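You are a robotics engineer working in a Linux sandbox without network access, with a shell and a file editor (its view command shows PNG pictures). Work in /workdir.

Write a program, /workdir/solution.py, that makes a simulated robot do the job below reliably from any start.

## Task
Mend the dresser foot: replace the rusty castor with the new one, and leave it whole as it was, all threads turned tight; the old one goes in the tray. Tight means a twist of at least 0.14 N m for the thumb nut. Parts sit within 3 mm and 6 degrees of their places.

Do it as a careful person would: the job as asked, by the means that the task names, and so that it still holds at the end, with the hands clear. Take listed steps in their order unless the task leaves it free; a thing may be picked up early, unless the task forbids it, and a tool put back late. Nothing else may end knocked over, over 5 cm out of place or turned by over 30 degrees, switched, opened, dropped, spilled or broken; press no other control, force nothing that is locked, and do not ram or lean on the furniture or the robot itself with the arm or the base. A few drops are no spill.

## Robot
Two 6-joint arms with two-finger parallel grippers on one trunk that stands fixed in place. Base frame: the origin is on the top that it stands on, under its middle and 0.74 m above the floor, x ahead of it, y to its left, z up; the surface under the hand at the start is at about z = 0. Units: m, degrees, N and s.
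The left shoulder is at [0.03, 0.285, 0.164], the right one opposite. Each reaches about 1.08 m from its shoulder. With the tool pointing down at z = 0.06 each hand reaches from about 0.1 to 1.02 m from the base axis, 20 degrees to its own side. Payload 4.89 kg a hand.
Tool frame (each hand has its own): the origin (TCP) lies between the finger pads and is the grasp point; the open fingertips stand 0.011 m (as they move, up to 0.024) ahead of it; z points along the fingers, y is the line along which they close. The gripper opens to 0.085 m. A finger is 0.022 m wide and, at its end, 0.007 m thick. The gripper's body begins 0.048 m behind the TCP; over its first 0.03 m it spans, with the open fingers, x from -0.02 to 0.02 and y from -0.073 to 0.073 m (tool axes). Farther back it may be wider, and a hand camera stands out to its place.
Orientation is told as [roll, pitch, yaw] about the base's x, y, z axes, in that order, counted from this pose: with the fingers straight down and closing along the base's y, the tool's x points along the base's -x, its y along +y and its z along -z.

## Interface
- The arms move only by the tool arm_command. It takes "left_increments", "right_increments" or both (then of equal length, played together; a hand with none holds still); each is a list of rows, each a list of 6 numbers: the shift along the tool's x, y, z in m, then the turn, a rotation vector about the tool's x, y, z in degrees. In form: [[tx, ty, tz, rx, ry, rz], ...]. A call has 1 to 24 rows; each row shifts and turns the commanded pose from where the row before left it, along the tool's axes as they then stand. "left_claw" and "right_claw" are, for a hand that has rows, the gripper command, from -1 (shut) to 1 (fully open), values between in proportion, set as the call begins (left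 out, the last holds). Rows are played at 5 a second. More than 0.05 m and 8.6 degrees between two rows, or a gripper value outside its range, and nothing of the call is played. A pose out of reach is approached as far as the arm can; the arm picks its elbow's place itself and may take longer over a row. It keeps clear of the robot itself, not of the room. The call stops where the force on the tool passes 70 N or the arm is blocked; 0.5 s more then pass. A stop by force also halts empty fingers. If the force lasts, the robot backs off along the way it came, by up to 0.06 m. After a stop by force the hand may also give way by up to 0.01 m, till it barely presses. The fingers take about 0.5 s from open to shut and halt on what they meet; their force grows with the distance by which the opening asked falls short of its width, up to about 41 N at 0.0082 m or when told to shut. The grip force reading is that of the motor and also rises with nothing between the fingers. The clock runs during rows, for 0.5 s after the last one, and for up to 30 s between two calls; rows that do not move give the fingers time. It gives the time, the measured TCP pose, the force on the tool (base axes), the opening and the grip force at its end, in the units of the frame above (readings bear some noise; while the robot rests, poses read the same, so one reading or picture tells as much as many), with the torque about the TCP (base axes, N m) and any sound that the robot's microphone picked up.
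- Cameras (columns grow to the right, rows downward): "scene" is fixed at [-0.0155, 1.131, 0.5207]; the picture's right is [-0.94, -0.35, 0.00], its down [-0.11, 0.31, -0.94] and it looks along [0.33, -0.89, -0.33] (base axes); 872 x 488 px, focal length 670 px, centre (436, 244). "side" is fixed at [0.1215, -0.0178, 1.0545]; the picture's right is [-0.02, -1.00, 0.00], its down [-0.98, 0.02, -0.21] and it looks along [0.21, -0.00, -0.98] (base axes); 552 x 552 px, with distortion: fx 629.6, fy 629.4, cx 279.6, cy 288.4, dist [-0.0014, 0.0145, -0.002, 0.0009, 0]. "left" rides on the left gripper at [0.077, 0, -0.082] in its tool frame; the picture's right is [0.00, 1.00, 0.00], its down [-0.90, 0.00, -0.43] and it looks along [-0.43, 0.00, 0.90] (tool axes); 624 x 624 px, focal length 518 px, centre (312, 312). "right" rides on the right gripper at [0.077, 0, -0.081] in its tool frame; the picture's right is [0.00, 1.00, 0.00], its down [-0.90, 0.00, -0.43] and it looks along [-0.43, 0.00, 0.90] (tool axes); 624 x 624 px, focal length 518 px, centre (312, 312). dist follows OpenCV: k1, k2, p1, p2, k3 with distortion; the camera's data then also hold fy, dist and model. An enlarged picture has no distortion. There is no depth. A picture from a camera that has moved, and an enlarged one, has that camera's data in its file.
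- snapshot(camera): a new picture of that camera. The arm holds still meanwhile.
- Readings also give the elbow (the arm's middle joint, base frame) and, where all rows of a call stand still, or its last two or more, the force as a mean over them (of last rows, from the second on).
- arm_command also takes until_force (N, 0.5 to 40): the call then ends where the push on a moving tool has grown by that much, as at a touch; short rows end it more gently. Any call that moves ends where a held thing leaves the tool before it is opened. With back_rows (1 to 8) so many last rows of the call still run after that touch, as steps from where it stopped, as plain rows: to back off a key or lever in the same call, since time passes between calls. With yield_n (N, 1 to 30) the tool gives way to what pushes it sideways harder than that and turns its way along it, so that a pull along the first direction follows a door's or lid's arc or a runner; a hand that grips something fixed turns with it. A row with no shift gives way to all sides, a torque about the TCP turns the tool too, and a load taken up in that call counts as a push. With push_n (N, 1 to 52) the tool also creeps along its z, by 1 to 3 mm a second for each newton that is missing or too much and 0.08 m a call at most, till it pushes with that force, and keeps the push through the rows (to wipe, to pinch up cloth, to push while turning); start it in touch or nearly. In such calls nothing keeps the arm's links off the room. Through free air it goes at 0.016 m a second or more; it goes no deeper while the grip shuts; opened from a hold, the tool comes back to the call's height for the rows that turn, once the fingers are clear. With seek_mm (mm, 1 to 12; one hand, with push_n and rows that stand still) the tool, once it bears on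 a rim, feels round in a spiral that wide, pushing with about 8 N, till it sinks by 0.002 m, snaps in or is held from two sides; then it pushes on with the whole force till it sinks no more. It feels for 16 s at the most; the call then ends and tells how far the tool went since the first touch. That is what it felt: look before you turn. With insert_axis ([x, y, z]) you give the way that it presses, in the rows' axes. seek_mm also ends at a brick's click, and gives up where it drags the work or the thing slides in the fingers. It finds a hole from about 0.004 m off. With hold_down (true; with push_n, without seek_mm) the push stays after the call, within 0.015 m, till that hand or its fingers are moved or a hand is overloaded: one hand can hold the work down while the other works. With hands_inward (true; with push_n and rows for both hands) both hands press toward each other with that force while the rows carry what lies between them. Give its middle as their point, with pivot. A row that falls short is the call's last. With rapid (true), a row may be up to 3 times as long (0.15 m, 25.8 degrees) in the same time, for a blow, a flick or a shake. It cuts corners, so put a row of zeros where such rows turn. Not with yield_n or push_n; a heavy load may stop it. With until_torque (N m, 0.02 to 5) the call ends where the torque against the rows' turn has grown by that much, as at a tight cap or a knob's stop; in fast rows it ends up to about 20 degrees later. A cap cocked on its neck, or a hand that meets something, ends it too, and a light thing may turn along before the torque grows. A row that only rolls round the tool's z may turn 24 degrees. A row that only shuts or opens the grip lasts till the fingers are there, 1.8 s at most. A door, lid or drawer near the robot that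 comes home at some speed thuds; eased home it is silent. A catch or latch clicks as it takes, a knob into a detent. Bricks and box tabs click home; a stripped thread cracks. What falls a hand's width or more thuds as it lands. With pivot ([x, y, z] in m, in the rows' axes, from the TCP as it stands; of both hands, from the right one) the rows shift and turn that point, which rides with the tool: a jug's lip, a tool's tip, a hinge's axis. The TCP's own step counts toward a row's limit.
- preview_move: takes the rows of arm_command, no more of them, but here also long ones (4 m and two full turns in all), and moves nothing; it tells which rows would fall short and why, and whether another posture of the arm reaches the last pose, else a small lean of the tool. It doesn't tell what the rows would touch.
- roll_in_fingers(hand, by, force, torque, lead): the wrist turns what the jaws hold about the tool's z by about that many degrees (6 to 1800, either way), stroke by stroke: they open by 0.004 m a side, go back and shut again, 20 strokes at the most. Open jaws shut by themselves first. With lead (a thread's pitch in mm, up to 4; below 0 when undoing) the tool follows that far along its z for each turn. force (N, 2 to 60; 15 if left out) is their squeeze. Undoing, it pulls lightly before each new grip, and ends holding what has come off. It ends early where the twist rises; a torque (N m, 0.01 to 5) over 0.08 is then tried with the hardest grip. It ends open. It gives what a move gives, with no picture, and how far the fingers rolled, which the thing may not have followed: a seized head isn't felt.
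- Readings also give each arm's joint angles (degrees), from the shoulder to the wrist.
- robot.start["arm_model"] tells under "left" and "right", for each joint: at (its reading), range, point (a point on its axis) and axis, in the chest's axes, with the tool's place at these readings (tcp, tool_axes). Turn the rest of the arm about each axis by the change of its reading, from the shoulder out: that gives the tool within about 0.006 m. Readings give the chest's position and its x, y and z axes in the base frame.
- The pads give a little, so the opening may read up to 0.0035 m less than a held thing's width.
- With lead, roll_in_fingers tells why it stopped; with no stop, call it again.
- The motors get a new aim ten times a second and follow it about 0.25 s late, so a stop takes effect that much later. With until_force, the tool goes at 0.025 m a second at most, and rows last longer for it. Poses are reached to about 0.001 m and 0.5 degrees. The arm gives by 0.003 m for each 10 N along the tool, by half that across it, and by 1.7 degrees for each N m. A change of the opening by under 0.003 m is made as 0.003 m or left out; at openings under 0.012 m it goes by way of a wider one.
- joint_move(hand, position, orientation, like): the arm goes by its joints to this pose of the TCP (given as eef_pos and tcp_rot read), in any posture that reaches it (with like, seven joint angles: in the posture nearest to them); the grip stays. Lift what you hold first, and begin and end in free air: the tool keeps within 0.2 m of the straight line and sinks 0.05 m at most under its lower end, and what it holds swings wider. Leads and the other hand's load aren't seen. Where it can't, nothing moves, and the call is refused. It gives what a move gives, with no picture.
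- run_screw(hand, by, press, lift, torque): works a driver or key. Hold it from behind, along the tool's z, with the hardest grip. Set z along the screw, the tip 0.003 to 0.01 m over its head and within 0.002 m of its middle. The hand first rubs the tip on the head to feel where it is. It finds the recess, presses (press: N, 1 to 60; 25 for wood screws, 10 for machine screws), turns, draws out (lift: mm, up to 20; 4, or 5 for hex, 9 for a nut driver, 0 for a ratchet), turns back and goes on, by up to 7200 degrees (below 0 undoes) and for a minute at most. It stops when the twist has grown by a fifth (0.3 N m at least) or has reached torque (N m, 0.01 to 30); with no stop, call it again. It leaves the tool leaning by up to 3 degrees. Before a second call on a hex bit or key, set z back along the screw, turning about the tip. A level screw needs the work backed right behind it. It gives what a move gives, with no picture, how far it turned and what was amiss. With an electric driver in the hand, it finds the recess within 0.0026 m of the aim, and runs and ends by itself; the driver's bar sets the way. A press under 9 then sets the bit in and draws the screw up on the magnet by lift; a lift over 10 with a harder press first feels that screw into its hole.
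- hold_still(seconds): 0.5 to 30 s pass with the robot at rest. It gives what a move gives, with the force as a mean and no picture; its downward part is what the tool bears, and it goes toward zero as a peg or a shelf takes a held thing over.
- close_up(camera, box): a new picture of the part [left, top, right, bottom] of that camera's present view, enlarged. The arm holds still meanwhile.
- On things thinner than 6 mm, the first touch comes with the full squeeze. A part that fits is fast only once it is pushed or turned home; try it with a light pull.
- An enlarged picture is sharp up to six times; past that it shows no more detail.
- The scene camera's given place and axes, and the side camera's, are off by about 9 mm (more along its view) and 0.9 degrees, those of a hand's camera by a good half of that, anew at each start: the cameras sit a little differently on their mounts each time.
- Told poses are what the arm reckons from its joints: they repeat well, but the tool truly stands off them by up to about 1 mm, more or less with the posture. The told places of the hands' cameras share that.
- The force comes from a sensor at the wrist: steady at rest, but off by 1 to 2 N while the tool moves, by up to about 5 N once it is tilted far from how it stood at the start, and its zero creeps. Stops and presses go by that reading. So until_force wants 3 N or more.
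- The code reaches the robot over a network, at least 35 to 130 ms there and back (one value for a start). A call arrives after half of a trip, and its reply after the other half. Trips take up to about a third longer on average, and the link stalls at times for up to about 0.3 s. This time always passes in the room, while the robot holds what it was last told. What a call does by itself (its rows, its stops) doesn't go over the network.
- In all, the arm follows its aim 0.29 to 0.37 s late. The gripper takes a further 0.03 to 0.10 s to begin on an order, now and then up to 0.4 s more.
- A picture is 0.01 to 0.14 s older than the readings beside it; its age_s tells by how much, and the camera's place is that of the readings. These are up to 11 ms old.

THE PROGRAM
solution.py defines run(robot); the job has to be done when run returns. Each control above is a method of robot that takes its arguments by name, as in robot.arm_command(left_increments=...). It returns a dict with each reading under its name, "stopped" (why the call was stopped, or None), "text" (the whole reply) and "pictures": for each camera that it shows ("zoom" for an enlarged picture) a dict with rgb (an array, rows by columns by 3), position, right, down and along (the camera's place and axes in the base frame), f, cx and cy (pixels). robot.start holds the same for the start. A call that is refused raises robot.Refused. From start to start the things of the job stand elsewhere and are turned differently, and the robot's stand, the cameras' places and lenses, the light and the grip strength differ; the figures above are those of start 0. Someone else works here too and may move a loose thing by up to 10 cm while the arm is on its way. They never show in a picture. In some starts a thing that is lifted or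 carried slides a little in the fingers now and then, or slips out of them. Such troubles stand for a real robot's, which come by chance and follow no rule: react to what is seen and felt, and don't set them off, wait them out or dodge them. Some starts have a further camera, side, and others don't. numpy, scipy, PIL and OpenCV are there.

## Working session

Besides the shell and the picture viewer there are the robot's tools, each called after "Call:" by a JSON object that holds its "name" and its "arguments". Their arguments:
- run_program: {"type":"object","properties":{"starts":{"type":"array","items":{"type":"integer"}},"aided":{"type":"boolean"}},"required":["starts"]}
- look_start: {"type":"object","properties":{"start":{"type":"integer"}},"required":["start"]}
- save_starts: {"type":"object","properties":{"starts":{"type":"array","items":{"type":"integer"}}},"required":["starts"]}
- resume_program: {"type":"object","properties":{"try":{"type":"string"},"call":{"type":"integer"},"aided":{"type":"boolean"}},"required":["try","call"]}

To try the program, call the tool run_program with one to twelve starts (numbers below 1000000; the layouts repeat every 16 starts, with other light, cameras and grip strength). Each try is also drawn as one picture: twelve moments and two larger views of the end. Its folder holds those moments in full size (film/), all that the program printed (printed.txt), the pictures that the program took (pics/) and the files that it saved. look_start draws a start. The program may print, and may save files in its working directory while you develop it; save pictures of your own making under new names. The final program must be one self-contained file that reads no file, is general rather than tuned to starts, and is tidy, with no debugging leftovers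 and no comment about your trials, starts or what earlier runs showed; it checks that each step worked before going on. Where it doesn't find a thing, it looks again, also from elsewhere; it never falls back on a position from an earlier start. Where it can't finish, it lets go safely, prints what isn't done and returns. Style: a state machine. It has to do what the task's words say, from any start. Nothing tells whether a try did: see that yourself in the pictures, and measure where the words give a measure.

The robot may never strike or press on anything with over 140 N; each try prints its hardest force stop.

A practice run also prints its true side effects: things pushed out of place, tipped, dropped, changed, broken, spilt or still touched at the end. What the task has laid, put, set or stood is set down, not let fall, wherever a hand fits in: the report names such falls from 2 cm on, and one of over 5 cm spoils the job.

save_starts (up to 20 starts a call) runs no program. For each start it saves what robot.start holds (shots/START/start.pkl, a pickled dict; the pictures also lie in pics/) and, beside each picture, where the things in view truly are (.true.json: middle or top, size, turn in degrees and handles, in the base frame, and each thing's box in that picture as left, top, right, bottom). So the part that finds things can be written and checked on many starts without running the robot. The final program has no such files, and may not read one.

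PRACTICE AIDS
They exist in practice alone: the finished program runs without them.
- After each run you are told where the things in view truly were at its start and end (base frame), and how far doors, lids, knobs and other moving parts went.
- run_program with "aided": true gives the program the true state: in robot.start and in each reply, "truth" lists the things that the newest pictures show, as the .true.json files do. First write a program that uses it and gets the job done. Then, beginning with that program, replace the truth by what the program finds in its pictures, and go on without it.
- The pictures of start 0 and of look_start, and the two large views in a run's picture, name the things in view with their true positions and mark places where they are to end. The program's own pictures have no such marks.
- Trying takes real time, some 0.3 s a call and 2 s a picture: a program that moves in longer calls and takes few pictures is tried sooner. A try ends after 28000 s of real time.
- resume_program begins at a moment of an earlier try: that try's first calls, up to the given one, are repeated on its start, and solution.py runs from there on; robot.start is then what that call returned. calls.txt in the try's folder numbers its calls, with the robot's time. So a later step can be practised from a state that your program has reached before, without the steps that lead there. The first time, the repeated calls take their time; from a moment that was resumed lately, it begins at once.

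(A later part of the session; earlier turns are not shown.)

```bash
cd /workdir; ls runs/028_start73/pics | grep png | tr '\n' ' '; echo; ls runs/028_start73/film; awk '$2>400 && $2<700' runs/028_start73/calls.txt | awk '{printf "%s:%s:%s ", $1,$2,substr($4,1,4)}'; echo; cat dev/logger.py; cat dev/dg.py
```

```text
000_left.png 000_right.png 000_scene.png 000_side.png 012_left.png 016_left.png 021_left.png 026_left.png 030_left.png 035_left.png 040_left.png 045_left.png 134_left.png 138_left.png 220_left.png 225_left.png 296_left.png 300_left.png 306_left.png 322_left.png 326_left.png 330_left.png 335_left.png 337_left.png 341_left.png 345_left.png 349_left.png 354_left.png 359_left.png 370_left.png 375_left.png 379_left.png 383_left.png 388_left.png 398_left.png 402_left.png 407_left.png 411_left.png 419_left.png 423_left.png 431_left.png 447_left.png 508_left.png 513_left.png 517_left.png 526_left.png 539_left.png 599_left.png 604_left.png 609_left.png 617_left.png 633_left.png 691_left.png 696_left.png 700_left.png 704_left.png 709_left.png 713_left.png 715_left.png 
00_0s.png
01_38s.png
02_87s.png
03_123s.png
04_177s.png
05_276s.png
06_381s.png
07_595s.png
08_697s.png
09_817s.png
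10_1009s.png
11_1142s.png
230:401.0:arm_ 231:402.9:arm_ 232:404.9:arm_ 233:407.3:arm_ 234:410.0:arm_ 235:411.9:arm_ 236:414.6:arm_ 237:416.0:arm_ 238:417.3:arm_ 239:418.2:arm_ 240:420.1:arm_ 241:422.9:arm_ 242:424.2:arm_ 243:425.5:arm_ 244:426.8:arm_ 245:428.0:arm_ 246:429.3:arm_ 247:432.1:arm_ 248:434.6:arm_ 249:436.2:arm_ 250:437.3:arm_ 251:437.4:prev 252:442.1:arm_ 253:443.0:arm_ 254:443.1:snap 255:443.6:prev 256:445.5:arm_ 257:446.4:arm_ 258:446.5:snap 259:446.7:prev 260:448.8:arm_ 261:449.8:arm_ 262:450.7:arm_ 263:450.7:snap 264:453.8:arm_ 265:455.3:arm_ 266:457.6:arm_ 267:458.5:arm_ 268:461.3:arm_ 269:462.2:arm_ 270:467.8:arm_ 271:472.5:arm_ 272:478.1:arm_ 273:479.7:arm_ 274:480.8:arm_ 275:480.8:prev 276:482.8:arm_ 277:483.7:arm_ 278:483.7:snap 279:484.6:prev 280:486.5:arm_ 281:487.4:arm_ 282:487.5:snap 283:487.6:prev 284:491.6:arm_ 285:492.5:arm_ 286:492.6:snap 287:504.7:prev 288:508.6:arm_ 289:509.5:arm_ 290:509.6:snap 291:510.7:arm_ 292:510.7:snap 293:510.9:prev 294:512.9:arm_ 295:513.8:arm_ 296:513.8:snap 297:514.2:prev 298:516.2:arm_ 299:517.1:arm_ 300:517.1:snap 301:517.2:prev 302:521.2:arm_ 303:522.1:arm_ 304:522.1:snap 305:534.0:prev 306:537.9:arm_ 307:538.8:arm_ 308:538.9:snap 309:539.1:prev 310:542.0:arm_ 311:543.0:arm_ 312:543.9:arm_ 313:543.9:snap 314:546.9:arm_ 315:548.5:arm_ 316:549.6:arm_ 317:553.5:arm_ 318:554.6:arm_ 319:556.1:arm_ 320:557.4:arm_ 321:557.5:prev 322:560.6:arm_ 323:561.5:arm_ 324:561.6:snap 325:562.2:prev 326:564.1:arm_ 327:565.0:arm_ 328:565.1:snap 329:565.2:prev 330:569.1:arm_ 331:570.0:arm_ 332:570.1:snap 333:581.5:prev 334:585.4:arm_ 335:586.4:arm_ 336:586.4:snap 337:586.6:prev 338:589.8:arm_ 339:590.8:arm_ 340:591.7:arm_ 341:591.8:snap 342:594.8:arm_ 343:596.5:arm_ 344:597.7:arm_ 345:602.4:arm_ 346:605.9:arm_ 347:611.5:arm_ 348:616.7:arm_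 349:617.6:arm_ 350:617.7:snap 351:619.4:arm_ 352:620.3:arm_ 353:621.2:arm_ 354:621.3:snap 355:622.9:arm_ 356:623.8:arm_ 357:624.7:arm_ 358:625.6:arm_ 359:625.7:snap 360:627.4:arm_ 361:628.3:arm_ 362:628.3:snap 363:631.5:arm_ 364:633.1:arm_ 365:634.2:arm_ 366:634.3:prev 367:639.8:arm_ 368:641.9:arm_ 369:642.9:arm_ 370:642.9:snap 371:647.4:arm_ 372:648.5:arm_ 373:649.4:arm_ 374:649.5:snap 375:650.5:arm_ 376:651.8:arm_ 377:653.4:arm_ 378:655.1:arm_ 379:658.2:arm_ 380:659.4:arm_ 381:660.3:arm_ 382:660.3:snap 383:661.3:arm_ 384:662.2:arm_ 385:663.2:arm_ 386:665.3:arm_ 387:667.9:arm_ 388:669.2:arm_ 389:670.5:arm_ 390:671.9:arm_ 391:673.0:arm_ 392:675.0:arm_ 393:676.1:arm_ 394:679.4:arm_ 395:680.3:arm_ 396:681.3:arm_ 397:681.3:snap 398:682.5:arm_ 399:683.5:arm_ 400:684.8:arm_ 401:686.7:arm_ 402:688.7:arm_ 403:690.6:arm_ 404:692.5:arm_ 405:694.8:arm_ 406:696.8:arm_ 407:699.1:arm_ 

# ---- dev logger ----
_LOG=open('log.txt','w',buffering=1)
def log(*a):
    with np.printoptions(precision=4,suppress=True,linewidth=250): print(*a,file=_LOG)
class _Proxy:
    def __init__(s,r): s._r=r; s.start=r.start; s.Refused=r.Refused; s.n=0; s.last={}
    def __getattr__(s,name):
        def f(**k):
            s.n+=1
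            d=getattr(s._r,name)(**k)
            txt=' | '.join(l for l in d['text'].split('\n') if not l.startswith(('left_','right_','chest','time','right joints','left joints')))
            txt=txt.replace('the force on the tool changed by as much as was asked; the commanded pose now lies on the row\'s line, as far along as the tool got','FORCE')[:260]
            if 'right_eef_pos' in d:
                side='left' if 'left_increments' in k else 'right' if 'right_increments' in k else s.last.get('side','left'); s.last['side']=side
                rows=k.get(side+'_increments',[]); a={x:(round(y,3) if isinstance(y,float) else y) for x,y in k.items() if 'increments' not in x}
                log(f"#{s.n} t{d['time']}",side[0].upper()+f'{len(rows)}r',a or '',d[side+'_eef_pos'],d[side+'_tcp_rot'],'F',d.get(side+'_mean force',d[side+'_ft_force']),'T',d[side+'_torque'],'g',d[side+'_finger_gap'],d[side+'_gripper_force'],txt)
            else:
                log(f'#{s.n}',name,txt if name=='preview_move' else '')
                if d.get('truth') and name!='preview_move':
                    log('   TRUTH',[(t['name'].replace('castor ','').replace('thumb ',''),t['centre'],t.get('yaw',t.get('now')),t.get('tilt','')) for t in d['truth'] if 'centre' in t and t['name'] in ('thumb nut','new castor','rusty castor','dresser foot','new castor fork','rusty castor fork','tray')])
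            return d
        return f
_run=run
def run(robot): _run(_Proxy(robot))
# digest: dg.py log [from#] [to#] [-c calls] [-t truth]
import sys,re,ast
a=[x for x in sys.argv[1:] if not x.startswith('-')]; fl=[x for x in sys.argv[1:] if x.startswith('-')]
lo=int(a[1]) if len(a)>1 else 0; hi=int(a[2]) if len(a)>2 else 10**9
n=0; last={}; out=[]
for l in open(a[0]):
    l=l.rstrip('\n')
    if l.startswith('#'):
        n=int(l[1:].split()[0])
        if '-c' in fl and lo<=n<=hi and 'snapshot' not in l and 'preview' not in l:
            l=re.sub(r"\(left hand\)|left_|; the commanded.*|stopped in |[\[\]{}',]","",l); out.append(l[:170])
        continue
    if 'TRUTH' in l:
        t=ast.literal_eval(l.split('TRUTH')[1].strip()); ch=[]
        for e in t:
            if 'fork' in e[0]: key=e[0]; v=(round(e[2]/4),)
            else: key=e[0]; v=tuple(round(x/0.004) for x in e[1])+(round((e[2] or 0)/4) if e[0]!='nut' else 0,round((e[3] or 0)/3))
            if v not in last.setdefault(key,[]): ch.append(f"{e[0]} {e[1] if 'fork' not in e[0] else ''} {e[2]}"+(f" tilt{e[3]}" if e[3] else ''))
        last={k:[] for k in last if k in [e[0] for e in t]}|{k:v for k,v in last.items() if k not in [e[0] for e in t]}
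        for e in t:
            last.setdefault(e[0],[]).append((round(e[2]/4),) if 'fork' in e[0] else tuple(round(x/0.004) for x in e[1])+(round((e[2] or 0)/4) if e[0]!='nut' else 0,round((e[3] or 0)/3)))
        if ch and '-t' in fl and lo<=n<=hi: out.append(f'   T#{n} '+'; '.join(ch))
        continue
    if lo<=n<=hi:
        if '-s' in fl and not l.startswith(('TROUBLE',)): continue
        l=re.sub(r'(\d\.\d{4})\d+',r'\1',l); l=re.sub(r' +',' ',l).replace('[ ','[').replace('array','')
        out.append((f'@{n} ' if l.startswith(('STATE','TROUBLE')) else '  ')+l[:170])
print('\n'.join(out))
```

```bash
cd /workdir; python3 - <<'EOF'
from PIL import Image, ImageDraw
names='306 330 335 337 359 375 383 388'.split()
W=400
sheet=Image.new('RGB',(4*W,2*W))
for i,n in enumerate(names):
    im=Image.open(f'runs/028_start73/pics/{n}_left.png').convert('RGB').resize((W,W))
    ImageDraw.Draw(im).text((5,5),n,fill=(255,255,0))
    sheet.paste(im,((i%4)*W,(i//4)*W))
sheet.save('/tmp/s73_sheet.png')
EOF
```

```text
(no output)
```

View /tmp/s73_sheet.png

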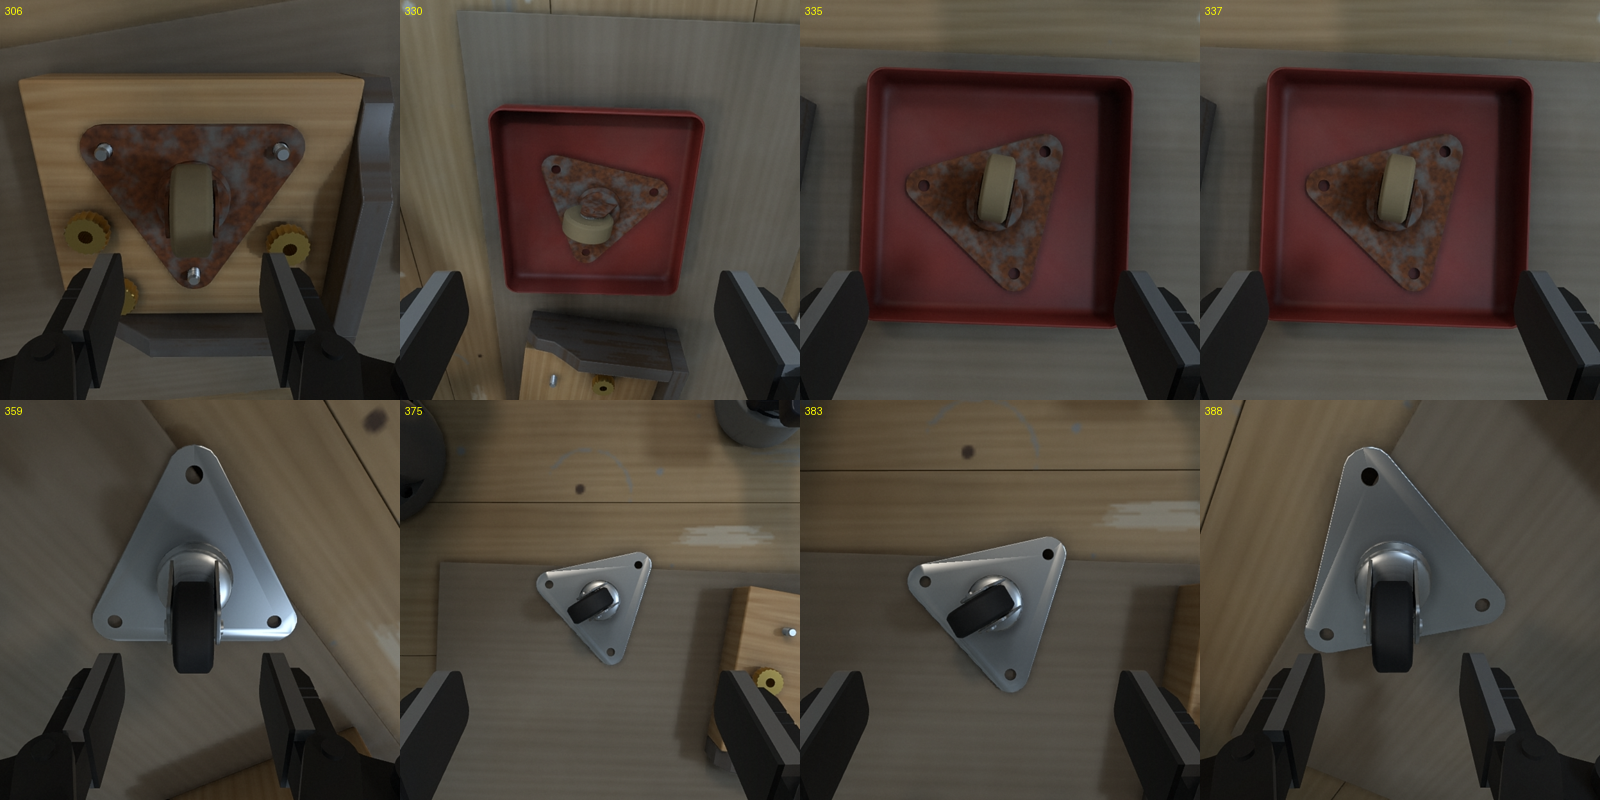

